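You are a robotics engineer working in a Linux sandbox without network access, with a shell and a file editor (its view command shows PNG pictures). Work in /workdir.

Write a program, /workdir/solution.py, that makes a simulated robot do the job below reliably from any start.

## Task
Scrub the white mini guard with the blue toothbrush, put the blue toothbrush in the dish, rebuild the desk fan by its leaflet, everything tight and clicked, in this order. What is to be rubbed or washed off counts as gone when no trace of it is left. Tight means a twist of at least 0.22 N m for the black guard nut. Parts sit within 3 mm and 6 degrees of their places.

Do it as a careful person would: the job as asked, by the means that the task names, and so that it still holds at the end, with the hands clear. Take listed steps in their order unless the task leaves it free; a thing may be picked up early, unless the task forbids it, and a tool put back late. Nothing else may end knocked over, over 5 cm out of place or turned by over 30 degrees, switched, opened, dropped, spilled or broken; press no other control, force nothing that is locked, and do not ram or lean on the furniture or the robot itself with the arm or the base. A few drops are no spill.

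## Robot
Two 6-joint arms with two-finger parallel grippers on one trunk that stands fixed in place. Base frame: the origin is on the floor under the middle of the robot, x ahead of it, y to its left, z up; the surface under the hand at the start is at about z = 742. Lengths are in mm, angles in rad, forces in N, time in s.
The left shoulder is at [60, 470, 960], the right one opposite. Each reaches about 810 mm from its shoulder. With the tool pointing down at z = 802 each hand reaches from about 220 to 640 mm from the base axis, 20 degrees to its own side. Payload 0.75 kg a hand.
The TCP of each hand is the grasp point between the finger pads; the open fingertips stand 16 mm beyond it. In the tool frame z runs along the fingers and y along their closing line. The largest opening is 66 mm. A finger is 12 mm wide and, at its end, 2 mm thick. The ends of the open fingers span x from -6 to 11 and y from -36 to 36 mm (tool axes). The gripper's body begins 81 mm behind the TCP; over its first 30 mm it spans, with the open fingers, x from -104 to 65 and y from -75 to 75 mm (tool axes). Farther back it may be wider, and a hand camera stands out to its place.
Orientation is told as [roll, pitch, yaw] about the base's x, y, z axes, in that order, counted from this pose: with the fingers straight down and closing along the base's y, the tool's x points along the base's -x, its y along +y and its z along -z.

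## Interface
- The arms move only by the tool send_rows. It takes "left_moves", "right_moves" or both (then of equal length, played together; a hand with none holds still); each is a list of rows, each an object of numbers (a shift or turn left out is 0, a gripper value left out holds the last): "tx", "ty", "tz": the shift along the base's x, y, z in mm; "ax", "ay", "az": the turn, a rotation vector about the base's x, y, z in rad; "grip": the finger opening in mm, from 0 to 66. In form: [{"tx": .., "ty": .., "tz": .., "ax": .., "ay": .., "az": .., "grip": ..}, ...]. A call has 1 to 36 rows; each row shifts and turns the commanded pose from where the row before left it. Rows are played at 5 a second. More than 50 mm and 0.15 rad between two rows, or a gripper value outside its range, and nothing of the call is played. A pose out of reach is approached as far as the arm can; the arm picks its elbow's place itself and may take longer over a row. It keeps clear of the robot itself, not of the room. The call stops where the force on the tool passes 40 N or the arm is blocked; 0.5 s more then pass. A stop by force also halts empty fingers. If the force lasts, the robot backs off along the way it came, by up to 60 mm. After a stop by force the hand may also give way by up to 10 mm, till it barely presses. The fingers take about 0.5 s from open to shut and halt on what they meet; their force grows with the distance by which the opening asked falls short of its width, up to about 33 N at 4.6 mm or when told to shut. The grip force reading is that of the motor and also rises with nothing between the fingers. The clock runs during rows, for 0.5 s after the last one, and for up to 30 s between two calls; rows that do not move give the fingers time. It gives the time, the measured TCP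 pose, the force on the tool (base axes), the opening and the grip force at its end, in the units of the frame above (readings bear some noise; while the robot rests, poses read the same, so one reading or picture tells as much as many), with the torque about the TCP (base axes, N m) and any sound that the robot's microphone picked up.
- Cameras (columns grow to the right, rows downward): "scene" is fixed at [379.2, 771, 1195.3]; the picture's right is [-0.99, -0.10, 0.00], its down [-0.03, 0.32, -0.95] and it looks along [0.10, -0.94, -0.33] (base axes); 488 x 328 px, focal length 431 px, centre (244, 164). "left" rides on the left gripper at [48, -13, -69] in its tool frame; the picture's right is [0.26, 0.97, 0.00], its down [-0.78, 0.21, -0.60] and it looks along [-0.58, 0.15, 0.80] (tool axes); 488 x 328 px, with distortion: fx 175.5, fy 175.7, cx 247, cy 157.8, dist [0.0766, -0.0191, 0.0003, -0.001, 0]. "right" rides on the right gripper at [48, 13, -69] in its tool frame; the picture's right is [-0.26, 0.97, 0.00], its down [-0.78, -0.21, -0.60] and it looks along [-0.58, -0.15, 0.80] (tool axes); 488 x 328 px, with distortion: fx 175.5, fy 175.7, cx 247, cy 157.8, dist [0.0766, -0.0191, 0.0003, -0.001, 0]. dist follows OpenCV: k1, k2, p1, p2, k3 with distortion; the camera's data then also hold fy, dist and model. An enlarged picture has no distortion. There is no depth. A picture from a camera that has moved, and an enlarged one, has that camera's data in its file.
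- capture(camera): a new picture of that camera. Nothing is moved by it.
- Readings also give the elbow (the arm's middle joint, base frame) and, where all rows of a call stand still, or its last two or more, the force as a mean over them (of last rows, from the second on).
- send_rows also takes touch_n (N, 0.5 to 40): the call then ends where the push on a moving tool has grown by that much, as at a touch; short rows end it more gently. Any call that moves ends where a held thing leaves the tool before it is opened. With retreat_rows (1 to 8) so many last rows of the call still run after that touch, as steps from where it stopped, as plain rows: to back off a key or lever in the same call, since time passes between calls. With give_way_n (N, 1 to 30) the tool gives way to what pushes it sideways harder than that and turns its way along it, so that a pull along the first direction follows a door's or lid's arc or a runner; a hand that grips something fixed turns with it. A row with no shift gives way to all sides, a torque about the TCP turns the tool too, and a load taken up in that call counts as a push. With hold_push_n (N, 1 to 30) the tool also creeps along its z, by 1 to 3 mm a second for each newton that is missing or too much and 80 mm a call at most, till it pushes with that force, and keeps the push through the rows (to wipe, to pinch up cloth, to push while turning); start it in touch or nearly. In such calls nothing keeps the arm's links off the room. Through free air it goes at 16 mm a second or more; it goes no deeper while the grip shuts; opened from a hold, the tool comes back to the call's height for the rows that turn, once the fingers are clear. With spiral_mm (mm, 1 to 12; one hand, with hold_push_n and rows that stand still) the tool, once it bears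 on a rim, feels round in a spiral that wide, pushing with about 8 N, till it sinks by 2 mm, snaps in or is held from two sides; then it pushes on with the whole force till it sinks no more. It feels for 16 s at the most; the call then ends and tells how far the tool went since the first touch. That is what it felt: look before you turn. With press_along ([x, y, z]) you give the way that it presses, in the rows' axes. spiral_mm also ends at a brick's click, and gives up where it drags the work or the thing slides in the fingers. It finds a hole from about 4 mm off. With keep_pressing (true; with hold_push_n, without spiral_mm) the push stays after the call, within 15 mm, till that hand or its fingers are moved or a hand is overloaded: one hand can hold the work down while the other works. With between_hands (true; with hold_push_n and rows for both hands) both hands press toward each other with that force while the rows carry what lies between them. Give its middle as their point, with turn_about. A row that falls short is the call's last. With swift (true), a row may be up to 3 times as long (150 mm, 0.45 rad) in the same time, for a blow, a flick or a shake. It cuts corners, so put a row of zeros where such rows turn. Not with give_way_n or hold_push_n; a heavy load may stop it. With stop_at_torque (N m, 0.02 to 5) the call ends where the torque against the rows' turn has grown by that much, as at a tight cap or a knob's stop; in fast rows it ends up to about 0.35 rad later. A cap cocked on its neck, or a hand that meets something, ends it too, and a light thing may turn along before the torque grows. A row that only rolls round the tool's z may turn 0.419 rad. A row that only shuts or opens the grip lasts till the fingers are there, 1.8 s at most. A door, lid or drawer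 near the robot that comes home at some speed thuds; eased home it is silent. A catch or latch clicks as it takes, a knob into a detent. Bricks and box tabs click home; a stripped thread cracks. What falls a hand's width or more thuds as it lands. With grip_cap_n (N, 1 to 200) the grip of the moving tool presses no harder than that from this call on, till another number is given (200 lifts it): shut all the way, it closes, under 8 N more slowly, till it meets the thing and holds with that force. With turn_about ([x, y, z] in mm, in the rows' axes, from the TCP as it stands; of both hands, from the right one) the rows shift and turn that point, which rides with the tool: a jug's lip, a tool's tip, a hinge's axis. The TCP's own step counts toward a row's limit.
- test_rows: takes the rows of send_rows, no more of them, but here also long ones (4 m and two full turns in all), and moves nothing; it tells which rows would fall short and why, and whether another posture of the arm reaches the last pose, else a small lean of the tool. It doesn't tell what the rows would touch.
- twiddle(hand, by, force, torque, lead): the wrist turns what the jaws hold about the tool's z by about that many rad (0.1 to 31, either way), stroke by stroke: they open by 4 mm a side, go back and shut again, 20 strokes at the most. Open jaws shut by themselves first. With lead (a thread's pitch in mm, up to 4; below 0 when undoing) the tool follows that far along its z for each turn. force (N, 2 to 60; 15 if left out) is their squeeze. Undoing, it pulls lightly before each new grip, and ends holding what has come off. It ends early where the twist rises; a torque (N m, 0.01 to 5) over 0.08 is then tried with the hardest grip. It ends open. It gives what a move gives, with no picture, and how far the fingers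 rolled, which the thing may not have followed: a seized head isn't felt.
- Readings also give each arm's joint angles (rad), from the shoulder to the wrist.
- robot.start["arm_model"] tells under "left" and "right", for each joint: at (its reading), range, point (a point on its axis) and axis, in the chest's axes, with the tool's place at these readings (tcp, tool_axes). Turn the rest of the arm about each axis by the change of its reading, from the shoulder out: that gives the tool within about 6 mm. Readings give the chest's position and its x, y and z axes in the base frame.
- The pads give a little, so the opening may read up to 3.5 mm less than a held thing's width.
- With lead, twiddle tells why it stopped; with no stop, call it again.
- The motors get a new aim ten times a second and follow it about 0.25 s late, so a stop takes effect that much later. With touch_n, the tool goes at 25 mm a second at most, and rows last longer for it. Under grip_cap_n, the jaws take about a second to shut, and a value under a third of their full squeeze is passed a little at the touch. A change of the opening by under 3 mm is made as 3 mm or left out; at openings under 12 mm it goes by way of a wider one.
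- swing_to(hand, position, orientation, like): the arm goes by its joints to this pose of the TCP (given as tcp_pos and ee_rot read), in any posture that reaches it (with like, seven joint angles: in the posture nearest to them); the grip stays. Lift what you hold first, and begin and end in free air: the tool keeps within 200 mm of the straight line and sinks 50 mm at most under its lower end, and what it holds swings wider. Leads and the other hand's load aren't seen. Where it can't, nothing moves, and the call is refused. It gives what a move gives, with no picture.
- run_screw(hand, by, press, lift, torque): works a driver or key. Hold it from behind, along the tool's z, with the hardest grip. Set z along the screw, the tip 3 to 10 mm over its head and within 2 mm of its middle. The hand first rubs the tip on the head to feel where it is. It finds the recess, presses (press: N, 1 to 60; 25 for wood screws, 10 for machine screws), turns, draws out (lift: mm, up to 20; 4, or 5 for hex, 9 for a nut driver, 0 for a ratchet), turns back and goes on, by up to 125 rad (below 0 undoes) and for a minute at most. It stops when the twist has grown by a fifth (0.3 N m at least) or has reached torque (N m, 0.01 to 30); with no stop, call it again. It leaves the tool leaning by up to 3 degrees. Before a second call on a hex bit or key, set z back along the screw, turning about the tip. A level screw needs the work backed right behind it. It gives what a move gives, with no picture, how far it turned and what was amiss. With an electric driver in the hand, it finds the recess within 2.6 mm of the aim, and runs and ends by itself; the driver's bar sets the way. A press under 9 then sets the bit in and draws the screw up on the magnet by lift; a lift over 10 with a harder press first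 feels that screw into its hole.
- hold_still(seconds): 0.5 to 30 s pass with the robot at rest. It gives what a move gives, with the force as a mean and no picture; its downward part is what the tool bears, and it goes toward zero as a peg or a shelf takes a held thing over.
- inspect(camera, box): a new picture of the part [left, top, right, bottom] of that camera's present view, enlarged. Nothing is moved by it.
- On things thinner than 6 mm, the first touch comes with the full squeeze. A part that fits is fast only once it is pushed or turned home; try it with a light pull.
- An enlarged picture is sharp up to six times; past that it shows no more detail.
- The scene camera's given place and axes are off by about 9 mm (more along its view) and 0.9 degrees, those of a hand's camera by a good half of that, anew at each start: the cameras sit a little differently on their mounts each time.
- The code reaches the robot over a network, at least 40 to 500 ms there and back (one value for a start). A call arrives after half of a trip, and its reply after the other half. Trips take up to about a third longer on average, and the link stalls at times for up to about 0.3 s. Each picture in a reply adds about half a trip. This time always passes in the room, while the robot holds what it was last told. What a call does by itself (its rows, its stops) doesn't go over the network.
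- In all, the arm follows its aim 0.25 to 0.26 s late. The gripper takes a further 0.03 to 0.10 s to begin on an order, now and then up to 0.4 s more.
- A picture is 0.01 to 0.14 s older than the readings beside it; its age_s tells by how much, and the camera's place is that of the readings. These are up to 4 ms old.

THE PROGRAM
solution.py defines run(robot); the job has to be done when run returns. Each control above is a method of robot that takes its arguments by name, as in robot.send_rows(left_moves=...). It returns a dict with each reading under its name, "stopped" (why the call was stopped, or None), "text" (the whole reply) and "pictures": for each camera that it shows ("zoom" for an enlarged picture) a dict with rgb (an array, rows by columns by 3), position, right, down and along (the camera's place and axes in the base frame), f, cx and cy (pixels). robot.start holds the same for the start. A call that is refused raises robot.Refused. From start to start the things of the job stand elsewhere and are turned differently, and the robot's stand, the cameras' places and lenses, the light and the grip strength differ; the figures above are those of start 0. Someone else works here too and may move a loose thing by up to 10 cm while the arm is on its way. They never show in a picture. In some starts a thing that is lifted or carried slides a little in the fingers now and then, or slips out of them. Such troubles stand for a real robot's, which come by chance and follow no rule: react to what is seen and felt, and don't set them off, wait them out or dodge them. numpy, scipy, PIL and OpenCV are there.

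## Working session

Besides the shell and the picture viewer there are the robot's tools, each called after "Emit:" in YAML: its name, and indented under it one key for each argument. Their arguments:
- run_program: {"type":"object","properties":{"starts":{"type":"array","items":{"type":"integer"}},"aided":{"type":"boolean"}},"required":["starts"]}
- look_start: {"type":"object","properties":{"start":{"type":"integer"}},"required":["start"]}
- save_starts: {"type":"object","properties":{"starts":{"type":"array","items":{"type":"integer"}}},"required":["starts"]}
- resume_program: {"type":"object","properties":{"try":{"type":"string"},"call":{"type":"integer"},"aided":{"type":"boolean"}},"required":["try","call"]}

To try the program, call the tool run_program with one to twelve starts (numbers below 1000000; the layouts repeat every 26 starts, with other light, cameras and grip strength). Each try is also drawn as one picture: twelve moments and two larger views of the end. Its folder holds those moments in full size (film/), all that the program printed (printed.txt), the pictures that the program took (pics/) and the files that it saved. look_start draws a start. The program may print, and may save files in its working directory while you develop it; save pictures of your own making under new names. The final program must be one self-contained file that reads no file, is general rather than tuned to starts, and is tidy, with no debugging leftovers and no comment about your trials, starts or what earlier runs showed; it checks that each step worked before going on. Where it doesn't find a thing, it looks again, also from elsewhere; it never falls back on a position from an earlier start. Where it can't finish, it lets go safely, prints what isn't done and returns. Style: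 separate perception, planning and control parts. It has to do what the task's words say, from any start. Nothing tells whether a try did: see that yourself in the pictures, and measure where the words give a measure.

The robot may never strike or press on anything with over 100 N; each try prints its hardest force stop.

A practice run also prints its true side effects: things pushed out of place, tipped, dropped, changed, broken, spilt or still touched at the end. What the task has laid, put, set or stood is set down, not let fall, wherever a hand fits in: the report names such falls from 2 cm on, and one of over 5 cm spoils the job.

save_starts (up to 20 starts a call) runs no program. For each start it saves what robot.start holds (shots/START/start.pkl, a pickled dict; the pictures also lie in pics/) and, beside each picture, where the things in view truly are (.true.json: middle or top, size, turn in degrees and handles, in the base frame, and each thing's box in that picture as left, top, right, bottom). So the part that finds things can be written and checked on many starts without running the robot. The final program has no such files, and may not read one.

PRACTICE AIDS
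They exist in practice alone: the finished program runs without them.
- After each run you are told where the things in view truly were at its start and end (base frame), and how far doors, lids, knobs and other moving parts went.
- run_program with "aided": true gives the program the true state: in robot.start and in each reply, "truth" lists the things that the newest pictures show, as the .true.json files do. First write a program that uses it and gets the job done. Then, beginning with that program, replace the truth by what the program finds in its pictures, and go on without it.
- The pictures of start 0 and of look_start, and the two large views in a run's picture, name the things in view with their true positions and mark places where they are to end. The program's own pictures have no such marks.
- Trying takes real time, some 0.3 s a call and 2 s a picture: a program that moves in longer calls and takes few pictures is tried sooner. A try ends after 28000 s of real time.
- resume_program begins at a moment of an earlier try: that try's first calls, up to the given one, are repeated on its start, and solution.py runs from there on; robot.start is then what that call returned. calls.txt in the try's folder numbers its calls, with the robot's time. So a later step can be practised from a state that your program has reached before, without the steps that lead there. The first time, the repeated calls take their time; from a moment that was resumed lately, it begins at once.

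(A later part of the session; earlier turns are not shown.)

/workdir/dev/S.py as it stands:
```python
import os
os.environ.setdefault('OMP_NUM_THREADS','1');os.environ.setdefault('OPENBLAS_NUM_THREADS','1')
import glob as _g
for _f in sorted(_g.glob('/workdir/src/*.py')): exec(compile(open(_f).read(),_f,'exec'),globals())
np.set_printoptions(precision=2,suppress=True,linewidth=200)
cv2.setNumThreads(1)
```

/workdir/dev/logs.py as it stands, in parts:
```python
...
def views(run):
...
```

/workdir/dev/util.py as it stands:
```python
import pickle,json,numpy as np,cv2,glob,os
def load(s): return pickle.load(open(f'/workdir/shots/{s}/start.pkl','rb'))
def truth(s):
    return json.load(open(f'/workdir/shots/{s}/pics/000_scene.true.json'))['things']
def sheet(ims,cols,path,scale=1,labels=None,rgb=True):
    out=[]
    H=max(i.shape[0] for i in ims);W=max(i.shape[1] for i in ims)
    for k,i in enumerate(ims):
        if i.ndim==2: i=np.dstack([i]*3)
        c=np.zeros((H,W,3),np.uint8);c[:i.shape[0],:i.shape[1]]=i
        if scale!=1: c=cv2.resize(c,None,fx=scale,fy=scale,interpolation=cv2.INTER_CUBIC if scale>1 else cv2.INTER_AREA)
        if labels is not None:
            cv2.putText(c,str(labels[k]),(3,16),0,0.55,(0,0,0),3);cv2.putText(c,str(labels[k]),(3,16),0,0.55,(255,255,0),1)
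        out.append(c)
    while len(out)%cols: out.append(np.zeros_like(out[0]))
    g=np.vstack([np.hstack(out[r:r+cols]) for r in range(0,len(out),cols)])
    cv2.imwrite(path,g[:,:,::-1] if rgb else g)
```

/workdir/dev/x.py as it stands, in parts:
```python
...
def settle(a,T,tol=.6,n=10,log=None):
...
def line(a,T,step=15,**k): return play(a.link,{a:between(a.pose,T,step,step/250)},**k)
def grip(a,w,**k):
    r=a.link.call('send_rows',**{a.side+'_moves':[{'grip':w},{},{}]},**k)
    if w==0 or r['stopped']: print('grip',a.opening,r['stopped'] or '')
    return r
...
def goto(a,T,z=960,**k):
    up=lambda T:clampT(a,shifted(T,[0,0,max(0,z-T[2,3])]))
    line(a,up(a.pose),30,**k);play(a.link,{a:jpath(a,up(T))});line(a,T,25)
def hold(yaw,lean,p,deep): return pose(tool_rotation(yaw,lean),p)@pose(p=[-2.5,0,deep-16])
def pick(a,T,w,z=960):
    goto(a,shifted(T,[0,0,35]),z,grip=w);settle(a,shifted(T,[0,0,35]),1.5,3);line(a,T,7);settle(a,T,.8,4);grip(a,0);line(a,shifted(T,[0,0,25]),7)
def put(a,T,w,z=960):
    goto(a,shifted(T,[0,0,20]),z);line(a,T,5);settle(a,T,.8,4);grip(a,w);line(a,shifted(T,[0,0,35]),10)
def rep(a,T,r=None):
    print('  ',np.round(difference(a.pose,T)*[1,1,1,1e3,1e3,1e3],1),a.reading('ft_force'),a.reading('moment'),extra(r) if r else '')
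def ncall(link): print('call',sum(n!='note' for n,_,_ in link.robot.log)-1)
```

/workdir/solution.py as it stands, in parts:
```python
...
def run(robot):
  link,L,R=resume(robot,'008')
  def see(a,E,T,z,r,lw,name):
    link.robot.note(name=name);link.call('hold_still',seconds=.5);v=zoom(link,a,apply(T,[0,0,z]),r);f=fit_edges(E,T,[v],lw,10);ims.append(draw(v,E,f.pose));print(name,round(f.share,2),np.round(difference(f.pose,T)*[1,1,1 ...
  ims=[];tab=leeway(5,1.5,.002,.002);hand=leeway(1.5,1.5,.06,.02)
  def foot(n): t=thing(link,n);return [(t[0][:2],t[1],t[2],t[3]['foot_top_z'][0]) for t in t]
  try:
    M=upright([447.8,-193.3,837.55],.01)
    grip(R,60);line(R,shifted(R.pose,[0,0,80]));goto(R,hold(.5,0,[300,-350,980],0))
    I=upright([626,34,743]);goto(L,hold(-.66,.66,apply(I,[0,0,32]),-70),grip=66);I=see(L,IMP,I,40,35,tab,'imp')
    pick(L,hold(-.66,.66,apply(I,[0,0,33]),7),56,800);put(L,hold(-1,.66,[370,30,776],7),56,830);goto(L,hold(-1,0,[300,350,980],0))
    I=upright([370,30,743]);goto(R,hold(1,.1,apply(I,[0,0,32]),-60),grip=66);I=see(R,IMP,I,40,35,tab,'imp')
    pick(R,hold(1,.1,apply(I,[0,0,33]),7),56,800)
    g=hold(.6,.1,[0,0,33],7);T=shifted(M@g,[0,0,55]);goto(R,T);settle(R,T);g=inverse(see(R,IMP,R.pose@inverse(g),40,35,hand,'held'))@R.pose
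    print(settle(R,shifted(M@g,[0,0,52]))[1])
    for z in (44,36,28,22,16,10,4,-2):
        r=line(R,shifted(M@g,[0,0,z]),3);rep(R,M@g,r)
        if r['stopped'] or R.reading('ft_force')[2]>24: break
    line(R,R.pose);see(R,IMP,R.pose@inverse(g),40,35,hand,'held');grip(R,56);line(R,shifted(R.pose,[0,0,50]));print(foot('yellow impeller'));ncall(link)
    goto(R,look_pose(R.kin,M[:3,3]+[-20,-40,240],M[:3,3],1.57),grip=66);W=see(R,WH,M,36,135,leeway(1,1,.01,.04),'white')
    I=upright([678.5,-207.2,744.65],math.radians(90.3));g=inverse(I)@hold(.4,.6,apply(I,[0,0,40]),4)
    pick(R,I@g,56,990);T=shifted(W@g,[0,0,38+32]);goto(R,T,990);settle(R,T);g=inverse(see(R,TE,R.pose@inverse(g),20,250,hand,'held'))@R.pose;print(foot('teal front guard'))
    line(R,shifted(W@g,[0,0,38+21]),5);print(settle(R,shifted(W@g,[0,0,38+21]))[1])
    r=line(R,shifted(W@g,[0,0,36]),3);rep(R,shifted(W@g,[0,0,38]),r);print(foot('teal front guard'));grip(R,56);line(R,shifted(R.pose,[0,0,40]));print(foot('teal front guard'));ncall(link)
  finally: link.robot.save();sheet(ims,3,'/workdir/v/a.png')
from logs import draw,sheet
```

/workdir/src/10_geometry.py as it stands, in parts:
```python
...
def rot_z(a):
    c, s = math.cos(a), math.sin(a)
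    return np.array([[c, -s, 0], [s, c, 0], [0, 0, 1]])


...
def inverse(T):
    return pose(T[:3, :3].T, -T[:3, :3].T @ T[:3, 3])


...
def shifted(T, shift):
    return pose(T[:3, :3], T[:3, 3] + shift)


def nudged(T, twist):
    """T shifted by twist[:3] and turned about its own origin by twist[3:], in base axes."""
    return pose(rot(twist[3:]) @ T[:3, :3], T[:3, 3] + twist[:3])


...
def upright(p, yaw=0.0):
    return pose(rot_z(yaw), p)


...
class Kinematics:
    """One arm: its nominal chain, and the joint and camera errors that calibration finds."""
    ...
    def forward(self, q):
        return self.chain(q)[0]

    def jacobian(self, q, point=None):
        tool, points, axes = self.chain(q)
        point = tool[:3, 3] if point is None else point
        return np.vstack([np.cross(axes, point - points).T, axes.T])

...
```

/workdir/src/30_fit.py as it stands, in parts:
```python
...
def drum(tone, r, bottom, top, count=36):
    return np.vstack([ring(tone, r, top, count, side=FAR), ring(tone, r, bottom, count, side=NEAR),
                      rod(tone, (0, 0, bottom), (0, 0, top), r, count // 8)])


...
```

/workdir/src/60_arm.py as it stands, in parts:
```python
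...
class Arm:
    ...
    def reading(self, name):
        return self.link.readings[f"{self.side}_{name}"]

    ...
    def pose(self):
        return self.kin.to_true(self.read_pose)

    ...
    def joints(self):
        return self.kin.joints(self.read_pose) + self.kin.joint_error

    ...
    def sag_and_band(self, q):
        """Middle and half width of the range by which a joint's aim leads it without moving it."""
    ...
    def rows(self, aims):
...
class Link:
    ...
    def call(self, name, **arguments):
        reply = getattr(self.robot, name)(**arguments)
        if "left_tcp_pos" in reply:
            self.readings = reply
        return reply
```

View /workdir/v/a.png

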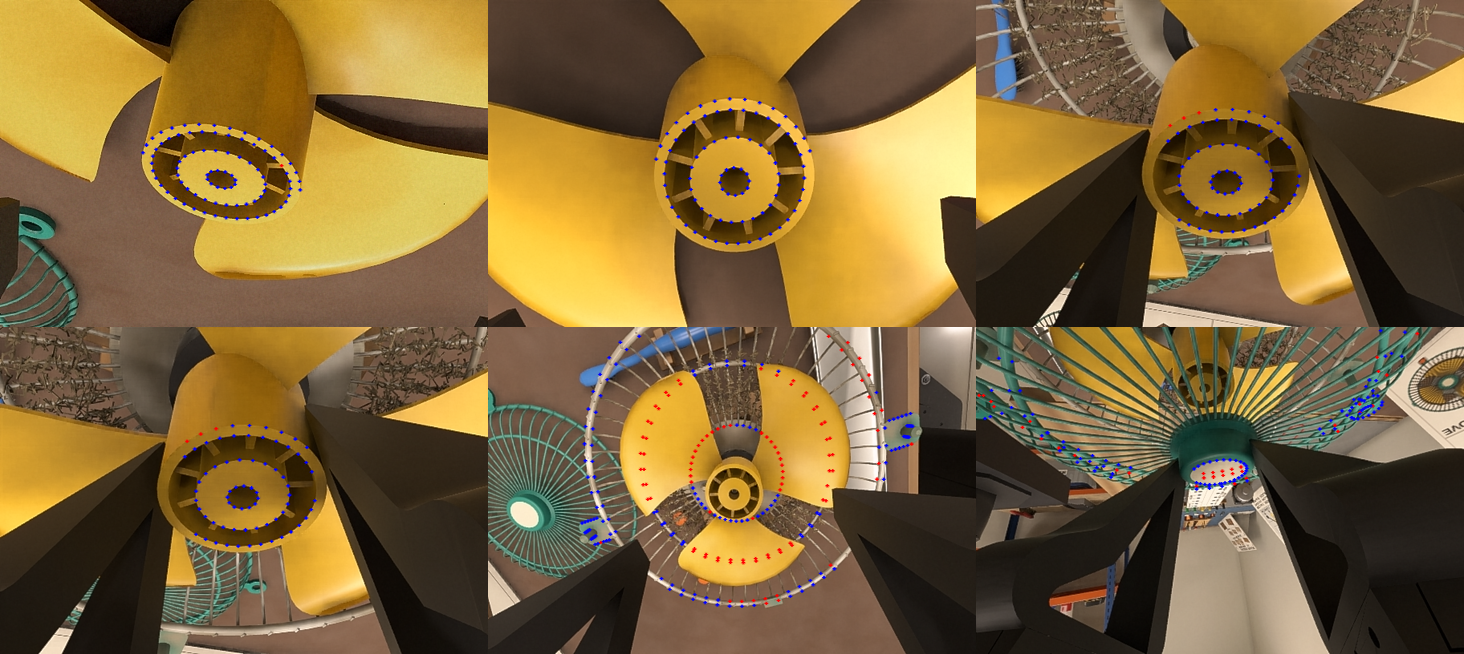

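```bash
cd /workdir/dev && python3 - <<'E'
from logs import *
for run in ('016','018','019','022'):
    V,K,L=views(run);ks=set()
    for i,(n,k,r) in enumerate(L):
        ks|={x for x in r if not x.startswith(('left','right'))}
        for l in r.get('text','').split('\n'):
            if any(w in l.lower() for w in('click','sound','heard','thud')): print(run,i,l)
    print(ks)
V,K,L=views('008');v=V[47]
sheet([v.rgb[135:328,150:400],V[67].rgb[125:300,150:340]],2,'../v/a.png',2.5)
E
ls ../runs/002_start1/* ../runs/004_start1/pics | head -30
```

```text
{'truth', '3.23 times; it has an f, cx and cy of its own', 'arm_model', '1.54 times; it has an f, cx and cy of its own', 'pictures', 'chest axes', 'chest position', 'time', '5.11 times; it has an f, cx and cy of its own', '5.09 times; it has an f, cx and cy of its own', 'taken', 'stopped', '2.04 times; it has an f, cx and cy of its own', 'text'}
018 64 heard: thud
{'truth', 'heard', '2.62 times; it has an f, cx and cy of its own', 'stopped in row 6 (right hand)', 'arm_model', '6.69 times; it has an f, cx and cy of its own', 'pictures', '8.96 times; it has an f, cx and cy of its own', 'chest axes', 'chest position', 'stopped in row 8 (right hand)', 'stops so far', 'stopped in row 5 (right hand)', '2.76 times; it has an f, cx and cy of its own', 'time', 'strokes', 'stopped in row 3 (right hand)', 'taken', 'stopped in row 1 (right hand)', 'stopped in row 2 (right hand)', '9.23 times; it has an f, cx and cy of its own', 'stopped', 'fingers rolled', 'text'}
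{'truth', '2.74 times; it has an f, cx and cy of its own', '8.28 times; it has an f, cx and cy of its own', 'arm_model', '8.29 times; it has an f, cx and cy of its own', 'pictures', 'chest axes', 'chest position', '2.38 times; it has an f, cx and cy of its own', 'time', 'strokes', 'taken', 'stopped', '3.72 times; it has an f, cx and cy of its own', 'fingers rolled', 'text'}
{'truth', '1.63 times; it has an f, cx and cy of its own', 'arm_model', '8.29 times; it has an f, cx and cy of its own', 'pictures', '2.26 times; it has an f, cx and cy of its own', 'chest axes', '3.55 times; it has an f, cx and cy of its own', '2.25 times; it has an f, cx and cy of its own', 'chest position', '1.05 times; it has an f, cx and cy of its own', 'time', '3.71 times; it has an f, cx and cy of its own', 'taken', 'stopped', 'text'}
../runs/002_start1/pics:
000_left.json
000_left.png
000_right.json
000_right.png
000_scene.json
000_scene.png

../runs/004_start1/pics:
000_left.json
000_left.png
000_right.json
000_right.png
000_scene.json
000_scene.png
001_zoom.json
001_zoom.png
002_zoom.json
002_zoom.png
003_zoom.json
003_zoom.png
004_zoom.json
004_zoom.png
005_zoom.json
005_zoom.png
006_zoom.json
006_zoom.png
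007_zoom.json
007_zoom.png
008_zoom.json
```

View /workdir/v/a.png

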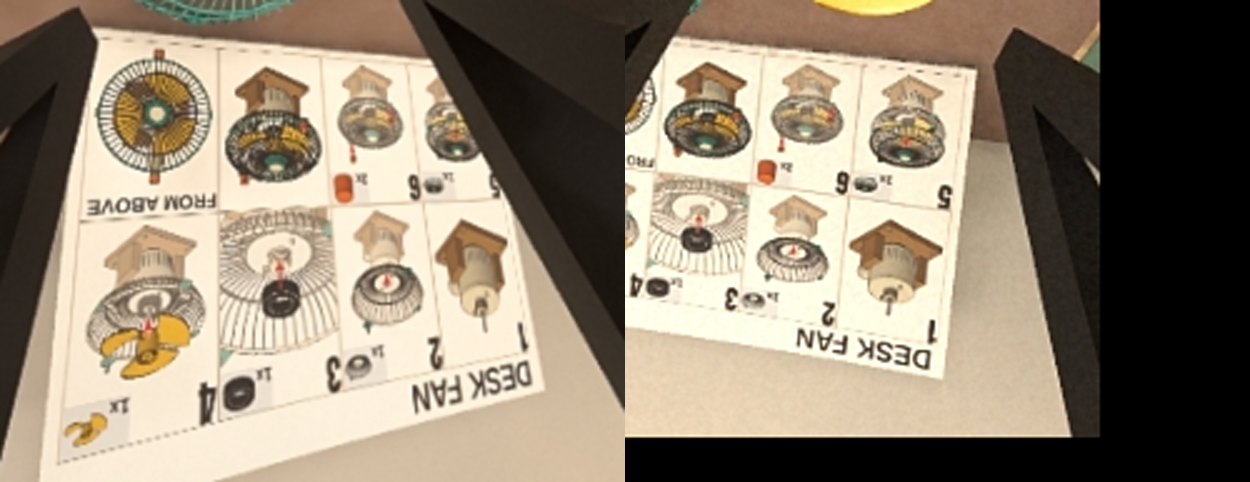

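```bash
cd /workdir && python3 - <<'E'
s=open('solution.py').read()
a=s.index("    grip(R,60);");b=s.index("  finally")
s=s[:a]+'''    if robot.start['time']<540:
        g=hold(.6,.1,[0,0,33],7);T=shifted(M@g,[0,0,22]);line(R,T,8);settle(R,T);grip(R,0)
        for z in (26,30,36,24,10,0,-6,-10,22,26,30,36):
            r=line(R,shifted(M@g,[0,0,z]),3);print(z,end='');rep(R,M@g,r)
            if z in(-10,36): print(foot('yellow impeller'))
    else:
        W=M@pose(rot_z(.029),[-.2,-.5,0]);CAP=drum(ORANGE,7.9,0,15)
        goto(L,hold(-1.2,.6,[500,50,900],0))
        goto(L,hold(-1,0,[300,350,980],0))
        I=upright([531,-70,743]);g=hold(-.9,.65,[0,0,10],3);goto(R,hold(.5,0,[300,-350,980],0),990)
        goto(L,I@g@pose(p=[0,0,-50]),990,grip=30);I=see(L,CAP,I,8,20,tab,'cap');line(L,I@g,8);print(settle(L,I@g));grip(L,0);line(L,I@g@pose(p=[0,0,-100]))
        I=upright([380,20,743]);put(L,I@g,30,800);goto(L,hold(-1,0,[300,350,980],0))
        g=hold(.7,.3,[0,0,10],3);goto(R,I@g@pose(p=[0,0,-50]),990,grip=30);I=see(R,CAP,I,8,20,tab,'cap');pick(R,I@g,30,790)
        P=W@pose(p=[113,0,42]);T=shifted(P@g,[0,0,20]);goto(R,T,990);settle(R,T);g=inverse(see(R,CAP,R.pose@inverse(g),0,25,hand,'held'))@R.pose
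        print(settle(R,shifted(P@g,[0,0,15]))[1]);ncall(link)
        for z in (8,2,-4,-10,-16,-22,-28):
            r=line(R,shifted(P@g,[0,0,z]),3);rep(R,P@g,r)
            if r['stopped'] or R.reading('ft_force')[2]>27: break
        line(R,R.pose);see(R,CAP,R.pose@inverse(g),0,25,hand,'held');grip(R,30);line(R,shifted(R.pose,[0,0,30]));print(foot('orange rim cap'))
'''+s[b:]
s=s.replace("sheet(ims,3,'/workdir/v/a.png')","ims and sheet(ims,4,'/workdir/v/a.png',.8)")
open('solution.py','w').write(s)
E
```

```text
(no output)
```

Emit:
resume_program:
  try: "022_start14"
  call: 428
  aided: true

```text
start 14: the program ran to its end; ended at 538 s after 30 calls; force stops 0; side effects: sf wheel is still touched; picture: runs/023_start14/film.png
truly, at the start (base frame, mm): blue toothbrush middle [474.0, -308.0, 759.0], turned -179.0 degrees; white mini guard middle [372.0, 59.0, 769.0], turned -15.0 degrees; dish top [325.0, -221.0, 746.0], turned -90.0 degrees; teal front guard middle [675.0, -211.0, 765.0], turned -180.0 degrees; black guard nut middle [643.0, 171.0, 749.0], turned -83.0 degrees; yellow impeller middle [624.0, 33.0, 762.0], turned 115.0 degrees; orange rim cap middle [529.0, -155.0, 750.0], turned 61.0 degrees; orange rim cap middle [405.0, -120.0, 750.0], turned -88.0 degrees; dish middle [325.0, -221.0, 748.0], turned -90.0 degrees; yellow shaft cap middle [368.0, 251.0, 753.0], turned 90.0 degrees; brass thumb nut middle [315.0, 250.0, 749.0], turned 90.0 degrees; brush rest middle [445.0, -308.0, 752.0], turned -89.0 degrees; white thermal fuse middle [368.0, 306.0, 754.0], turned -90.0 degrees; front motor shield middle [450.0, 281.0, 756.0], turned -90.0 degrees; brass thumb nut middle [315.0, 302.0, 749.0], turned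 90.0 degrees; rotor middle [565.0, 271.0, 820.0], turned 90.0 degrees
truly, at the end (base frame, mm): blue toothbrush middle [474.0, -308.0, 759.0], turned -179.0 degrees; white mini guard middle [445.0, -196.0, 864.0], turned -88.0 degrees; dish top [325.0, -221.0, 746.0], turned -90.0 degrees; teal front guard middle [675.0, -211.0, 765.0], turned -180.0 degrees; black guard nut middle [445.0, -196.0, 847.0], turned -139.0 degrees; yellow impeller middle [448.0, -195.0, 897.0], turned 68.0 degrees; orange rim cap middle [529.0, -155.0, 750.0], turned 61.0 degrees; orange rim cap middle [529.0, -71.0, 750.0], turned -90.0 degrees; brush rest middle [445.0, -308.0, 752.0], turned -89.0 degrees; dish middle [325.0, -221.0, 748.0], turned -90.0 degrees; brass thumb nut middle [315.0, 302.0, 749.0], turned 90.0 degrees; white thermal fuse middle [368.0, 306.0, 754.0], turned -90.0 degrees; brass thumb nut middle [315.0, 250.0, 749.0], turned 90.0 degrees; yellow shaft cap middle [368.0, 251.0, 753.0], turned 90.0 degrees; front motor shield middle [450.0, 281.0, 756.0], turned -90.0 degrees; rear motor frame middle [490.0, 466.0, 796.0], turned -90.0 degrees
grip 34.3 
26   [ 1.3  0.7 24.6  1.  -3.9 -0. ] [4.1, 2.1, -3.6] [0.18, -0.21, 0.02] []
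30   [ 1.8  0.3 28.6  2.3 -5.5  0.1] [5.5, 5.1, -3.9] [0.12, -0.16, 0.02] []
36   [ 1.2  0.8 34.7  1.2 -3.8  0.4] [4.4, 2.5, -2.9] [0.11, -0.18, 0.02] []
[([449.0, -195.0], 68.0, 0, 871.0)]
24   [ 1.4  0.2 26.8  6.5 -6.1 -3.8] [1.4, 0.4, 1.8] [-0.1, 0.05, 0.01] []
10   [  2.4   1.1  21.8  13.8 -14.3  -2.1] [-3.4, -2.1, 17.0] [-0.24, 0.25, -0.05] []
0   [  2.3   0.8  20.5  17.1 -26.8  -3. ] [-10.4, -8.3, 23.2] [-0.03, 0.2, -0.05] ['heard: snap']
-6   [  3.5   1.6  16.4  22.4 -35.5   0.5] [-5.6, -5.4, 23.6] [-0.17, 0.23, 0.02] []
-10   [  4.2   1.9  14.4  26.3 -37.5  -1.4] [-5.7, -4.3, 24.0] [-0.11, 0.14, 0.03] []
[([449.0, -194.0], 68.0, 0, 857.0)]
22   [  3.    1.7  15.1   7.9 -10.   -0.4] [10.9, 7.5, -17.3] [0.19, -0.32, 0.02] []
26   [ 2.1  1.1 24.7  3.8 -4.3 -1.9] [5.6, 3.1, -3.8] [0.11, -0.19, 0.0] ['heard: pop']
30   [ 2.   1.  29.1  4.5 -5.  -1.7] [4.5, 3.1, -3.5] [0.09, -0.18, -0.01] []
36   [ 1.8  0.9 35.6  5.8 -6.6 -1.5] [5.0, 3.2, -3.8] [0.13, -0.18, -0.03] []
[([448.0, -195.0], 68.0, 1, 875.0)]
```

Emit:
resume_program:
  try: "022_start14"
  call: 476
  aided: true

```text
start 14: the program ran to its end; ended at 680 s after 92 calls; force stops 0; side effects: none; picture: runs/024_start14/film.png
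truly, at the start (base frame, mm): blue toothbrush middle [474.0, -308.0, 759.0], turned -179.0 degrees; white mini guard middle [372.0, 59.0, 769.0], turned -15.0 degrees; dish top [325.0, -221.0, 746.0], turned -90.0 degrees; teal front guard middle [675.0, -211.0, 765.0], turned -180.0 degrees; black guard nut middle [643.0, 171.0, 749.0], turned -83.0 degrees; yellow impeller middle [624.0, 33.0, 762.0], turned 115.0 degrees; orange rim cap middle [529.0, -155.0, 750.0], turned 61.0 degrees; orange rim cap middle [405.0, -120.0, 750.0], turned -88.0 degrees; dish middle [325.0, -221.0, 748.0], turned -90.0 degrees; yellow shaft cap middle [368.0, 251.0, 753.0], turned 90.0 degrees; brass thumb nut middle [315.0, 250.0, 749.0], turned 90.0 degrees; brush rest middle [445.0, -308.0, 752.0], turned -89.0 degrees; white thermal fuse middle [368.0, 306.0, 754.0], turned -90.0 degrees; front motor shield middle [450.0, 281.0, 756.0], turned -90.0 degrees; brass thumb nut middle [315.0, 302.0, 749.0], turned 90.0 degrees; rotor middle [565.0, 271.0, 820.0], turned 90.0 degrees
truly, at the end (base frame, mm): blue toothbrush middle [474.0, -308.0, 759.0], turned -179.0 degrees; white mini guard middle [445.0, -196.0, 864.0], turned -88.0 degrees; dish top [325.0, -221.0, 746.0], turned -90.0 degrees; teal front guard middle [444.0, -196.0, 898.0], turned 92.0 degrees; black guard nut middle [445.0, -196.0, 846.0], turned -139.0 degrees; yellow impeller middle [449.0, -194.0, 878.0], turned 68.0 degrees; orange rim cap middle [529.0, -155.0, 750.0], turned 61.0 degrees; orange rim cap middle [558.0, -192.0, 887.0], turned -83.0 degrees; brush rest middle [445.0, -308.0, 752.0], turned -89.0 degrees; brass thumb nut middle [315.0, 354.0, 749.0], turned 90.0 degrees; brass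 thumb nut middle [315.0, 302.0, 749.0], turned 90.0 degrees; black capacitor middle [377.0, 368.0, 757.0], turned -90.0 degrees; brass thumb nut middle [315.0, 406.0, 749.0], turned 90.0 degrees; white thermal fuse middle [368.0, 306.0, 754.0], turned -90.0 degrees; brass thumb nut middle [315.0, 250.0, 749.0], turned 90.0 degrees; yellow shaft cap middle [368.0, 251.0, 753.0], turned 90.0 degrees
cap 1.0 [ 1.8 -1.5 -1.1  0.   0.   0. ]
(9, array([ 0.86, -0.15,  0.37,  0.  ,  0.01, -0.  ]))
grip 14.8 
cap 1.0 [-0.9  6.  -1.   0.  -0.  -0. ]
grip 14.8 
held 1.0 [-0.4 -0.7 -0.3 -8.9 -2.9  0. ]
[-0.03 -0.27  0.35 -0.    0.   -0.  ]
call 79
   [-0.  -0.5  9.9  3.3 -6.7  1.7] [0.3, -0.5, 1.1] [0.03, -0.01, 0.0] []
   [  0.9   0.1   7.    5.4 -10.2   1.2] [2.3, 0.7, 2.1] [0.01, 0.04, 0.02] []
   [  1.6   0.5   1.3   6.1 -16.4  -2.3] [1.3, 0.3, 10.3] [-0.08, 0.14, 0.03] []
   [  1.6   0.5   1.2   7.5 -17.8  -4.4] [-1.9, -1.3, 12.9] [-0.1, 0.17, 0.01] []
   [  1.6   0.6   1.1   9.1 -24.8  -0.8] [-5.1, -3.2, 16.4] [-0.14, 0.23, 0.02] []
   [  1.9   0.8   0.8  14.6 -30.4  -6. ] [-10.3, -6.8, 18.9] [-0.06, 0.13, 0.02] []
   [  2.8   1.5  -0.8  27.1 -37.8  -1.2] [-12.4, -6.3, 20.6] [-0.09, 0.1, 0.01] []
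held 1.0 [  0.3  -0.5   0.3 -12.5   4.7  -0. ]
[([529.0, -155.0], 61.0, 0, 742.0), ([558.0, -192.0], -83.0, 0, 879.0)]
```

View /workdir/v/a.png

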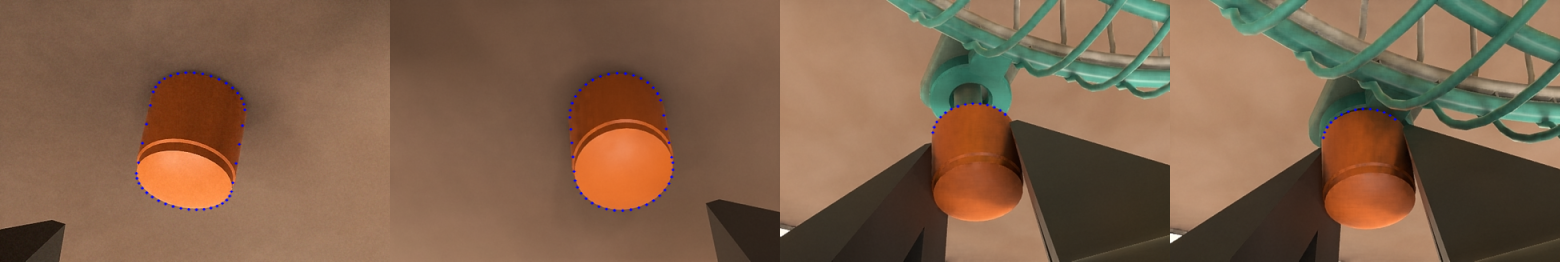

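```bash
cd /workdir
cd dev && cat > an15.py <<'E'
from logs import *
X=[];Y=[]
for run in ('022','023','024'):
    V,K,L=views(run);k=Kinematics('right');cmd=None;a=Arm(None,'right')
    for n,kw,r in L:
        if n=='swing_to' and kw['hand']=='right': cmd=pose(Rotation.from_euler('xyz',kw['orientation']).as_matrix()@TOOL_DOWN,kw['position'])
        if n=='send_rows' and 'right_moves' in kw:
            for row in kw['right_moves']: cmd=nudged(cmd,np.array([row.get(c,0) for c in('tx','ty','tz','ax','ay','az')],float))
            T=pose(Rotation.from_euler('xyz',r['right_ee_rot']).as_matrix()@TOOL_DOWN,r['right_tcp_pos']);q=k.joints(T)
            X.append(k.joints(cmd)-q-a.sag_and_band(q)[0]);Y.append(-k.jacobian(q).T@np.r_[np.array(r['right_ft_force'])/1000,r['right_moment']])
X=np.array(X);Y=np.array(Y)
for j in range(6):
    p=np.polyfit(X[:,j],Y[:,j],1);print(j,p,np.std(Y[:,j]-np.polyval(p,X[:,j])).round(2),Y[:,j].std().round(2))
E
python3 an15.py; cd ..; python3 - <<'E'
s=open('solution.py').read()
a=s.index("    if robot.start['time']<540");b=s.index("  finally")
s=s[:a]+'''    W=M@pose(rot_z(.029),[-.2,-.5,0]);P=W@pose(p=[113,0,58]);T=P@hold(.6,.5,[0,0,0],0)@pose(p=[-4,0,0])
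    line(R,shifted(T,[0,0,25]));grip(R,0);line(R,shifted(T,[0,0,4]),6);settle(R,shifted(T,[0,0,4]));line(R,shifted(T,[0,0,-1]),3)
    Kq=np.array([43,265,227,78,37,10.4])
    for F in (5,10,15,20,24,28,32,35,38):
        q=R.joints;tau=R.kin.jacobian(q,P[:3,3])[:3].T@(-F*UP)/1000
        aim=R.kin.forward(q-R.kin.joint_error+R.sag_and_band(q)[0]+tau/Kq)
        r=link.call('send_rows',right_moves=[x for _,x in R.rows([aim])]+[{}]);R.command=aim;print(F,end='');rep(R,T,r)
        if r['stopped'] or r.get('heard'): break
    line(R,R.pose);line(R,shifted(R.pose,[0,0,30]));print(foot('orange rim cap'))
'''+s[b:]
open('solution.py','w').write(s)
E
```

```text
0 [16.91 -0.  ] 0.28 0.28
1 [101.62  -0.2 ] 1.92 2.62
2 [67.34  0.37] 1.01 1.2
3 [10.86 -0.02] 0.12 0.12
4 [48.38  0.01] 0.63 0.72
5 [-0.38  0.  ] 0.02 0.02
```

Emit:
resume_program:
  try: "024_start14"
  call: 568
  aided: true

```text
start 14: the program ran to its end; ended at 705 s after 24 calls; force stops 1, the hardest at 48 N; side effects: none; picture: runs/025_start14/film.png
truly, at the start (base frame, mm): blue toothbrush middle [474.0, -308.0, 759.0], turned -179.0 degrees; white mini guard middle [372.0, 59.0, 769.0], turned -15.0 degrees; dish top [325.0, -221.0, 746.0], turned -90.0 degrees; teal front guard middle [675.0, -211.0, 765.0], turned -180.0 degrees; black guard nut middle [643.0, 171.0, 749.0], turned -83.0 degrees; yellow impeller middle [624.0, 33.0, 762.0], turned 115.0 degrees; orange rim cap middle [529.0, -155.0, 750.0], turned 61.0 degrees; orange rim cap middle [405.0, -120.0, 750.0], turned -88.0 degrees; dish middle [325.0, -221.0, 748.0], turned -90.0 degrees; yellow shaft cap middle [368.0, 251.0, 753.0], turned 90.0 degrees; brass thumb nut middle [315.0, 250.0,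 749.0], turned 90.0 degrees; brush rest middle [445.0, -308.0, 752.0], turned -89.0 degrees; white thermal fuse middle [368.0, 306.0, 754.0], turned -90.0 degrees; front motor shield middle [450.0, 281.0, 756.0], turned -90.0 degrees; brass thumb nut middle [315.0, 302.0, 749.0], turned 90.0 degrees; rotor middle [565.0, 271.0, 820.0], turned 90.0 degrees
truly, at the end (base frame, mm): blue toothbrush middle [474.0, -308.0, 759.0], turned -179.0 degrees; white mini guard middle [445.0, -197.0, 864.0], turned -89.0 degrees; dish top [325.0, -221.0, 746.0], turned -90.0 degrees; teal front guard middle [444.0, -197.0, 898.0], turned 91.0 degrees; black guard nut middle [445.0, -196.0, 846.0], turned -140.0 degrees; yellow impeller middle [449.0, -194.0, 878.0], turned 68.0 degrees; orange rim cap middle [529.0, -155.0, 750.0], turned 61.0 degrees; orange rim cap middle [558.0, -195.0, 887.0], turned -84.0 degrees; brass thumb nut middle [315.0, 354.0, 749.0], turned 90.0 degrees; brass thumb nut middle [315.0, 302.0, 749.0], turned 90.0 degrees; black capacitor middle [377.0, 368.0, 757.0], turned -90.0 degrees; brass thumb nut middle [315.0, 406.0, 749.0], turned 90.0 degrees; white thermal fuse middle [368.0, 306.0, 754.0], turned -90.0 degrees; brass thumb nut middle [315.0, 250.0, 749.0], turned 90.0 degrees; yellow shaft cap middle [368.0, 251.0, 753.0], turned 90.0 degrees; blue bearing cover middle [380.0, 454.0, 754.0], turned 90.0 degrees
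grip 0.0 
5   [ 0.2  0.5  4.3  9.3 -9.6  2.4] [6.3, 2.6, 7.0] [0.01, -0.04, -0.01] []
10   [-1.1 -0.2  4.7  3.6 -2.6  2.6] [5.8, 3.3, 7.9] [0.13, -0.14, -0.02] []
15   [ -7.9  -4.3   1.1 -13.3  30.1   8.1] [1.1, 0.5, 11.1] [0.16, -0.16, -0.04] []
20   [-14.2  -7.   -2.5 -29.3  60.9  10.9] [6.0, 3.7, 17.9] [0.02, 0.09, -0.02] []
24   [-15.5  -7.8  -2.5 -24.7  73.6   0.3] [24.7, 13.1, 15.9] [0.15, -0.21, -0.14] []
28   [-15.8  -9.6  -2.7 -23.2  83.7 -16.6] [30.0, 16.8, 19.7] [0.2, -0.23, -0.16] []
32   [-14.1 -12.9  -3.  -21.4  86.2 -23.3] [-0.8, -0.5, -0.1] [-0.01, -0.05, 0.0] ['stops so far: 1, the hardest at 48 N', 'stopped in row 2 (right hand): the force on the tool passed its limit at 48 N (the readings are from after the stop); the commanded pose is now the measured one']
[([529.0, -155.0], 61.0, 0, 742.0), ([558.0, -195.0], -84.0, 0, 879.0)]
```

```bash
cd /workdir && ls . src dev runs && wc -l src/* dev/*.py
```

```text
.:
dev
pics
runs
shots
solution.py
src
start0
v

dev:
S.py
__pycache__
an1.py
an10.py
an11.py
an12.py
an13.py
an14.py
an15.py
an2.py
an3.py
an4.py
an5.py
an6.py
an7.py
an8.py
an9.py
kin.py
logs.py
rig.py
sfm.py
show.py
util.py
x.py

runs:
002_start1
004_start1
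005_start1
006_start0
006_start1
006_start2
006_start3
007_start0
007_start3
008_start14
009_start14
010_start14
011_start14
012_start14
013_start14
014_start14
015_start10
015_start4
015_start5
015_start6
016_start14
017_start14
018_start14
019_start14
020_start14
021_start14
022_start14
023_start14
024_start14
025_start14

src:
00_head.py
10_geometry.py
20_views.py
30_fit.py
60_arm.py
   15 src/00_head.py
  160 src/10_geometry.py
  222 src/20_views.py
  132 src/30_fit.py
   98 src/60_arm.py
    6 dev/S.py
   20 dev/an1.py
    9 dev/an10.py
   16 dev/an11.py
   18 dev/an12.py
   11 dev/an13.py
   20 dev/an14.py
   13 dev/an15.py
   16 dev/an2.py
   35 dev/an3.py
   13 dev/an4.py
   20 dev/an5.py
   32 dev/an6.py
    7 dev/an7.py
   58 dev/an8.py
    5 dev/an9.py
   45 dev/kin.py
   49 dev/logs.py
   31 dev/rig.py
   72 dev/sfm.py
    4 dev/show.py
   17 dev/util.py
  112 dev/x.py
 1256 total
```

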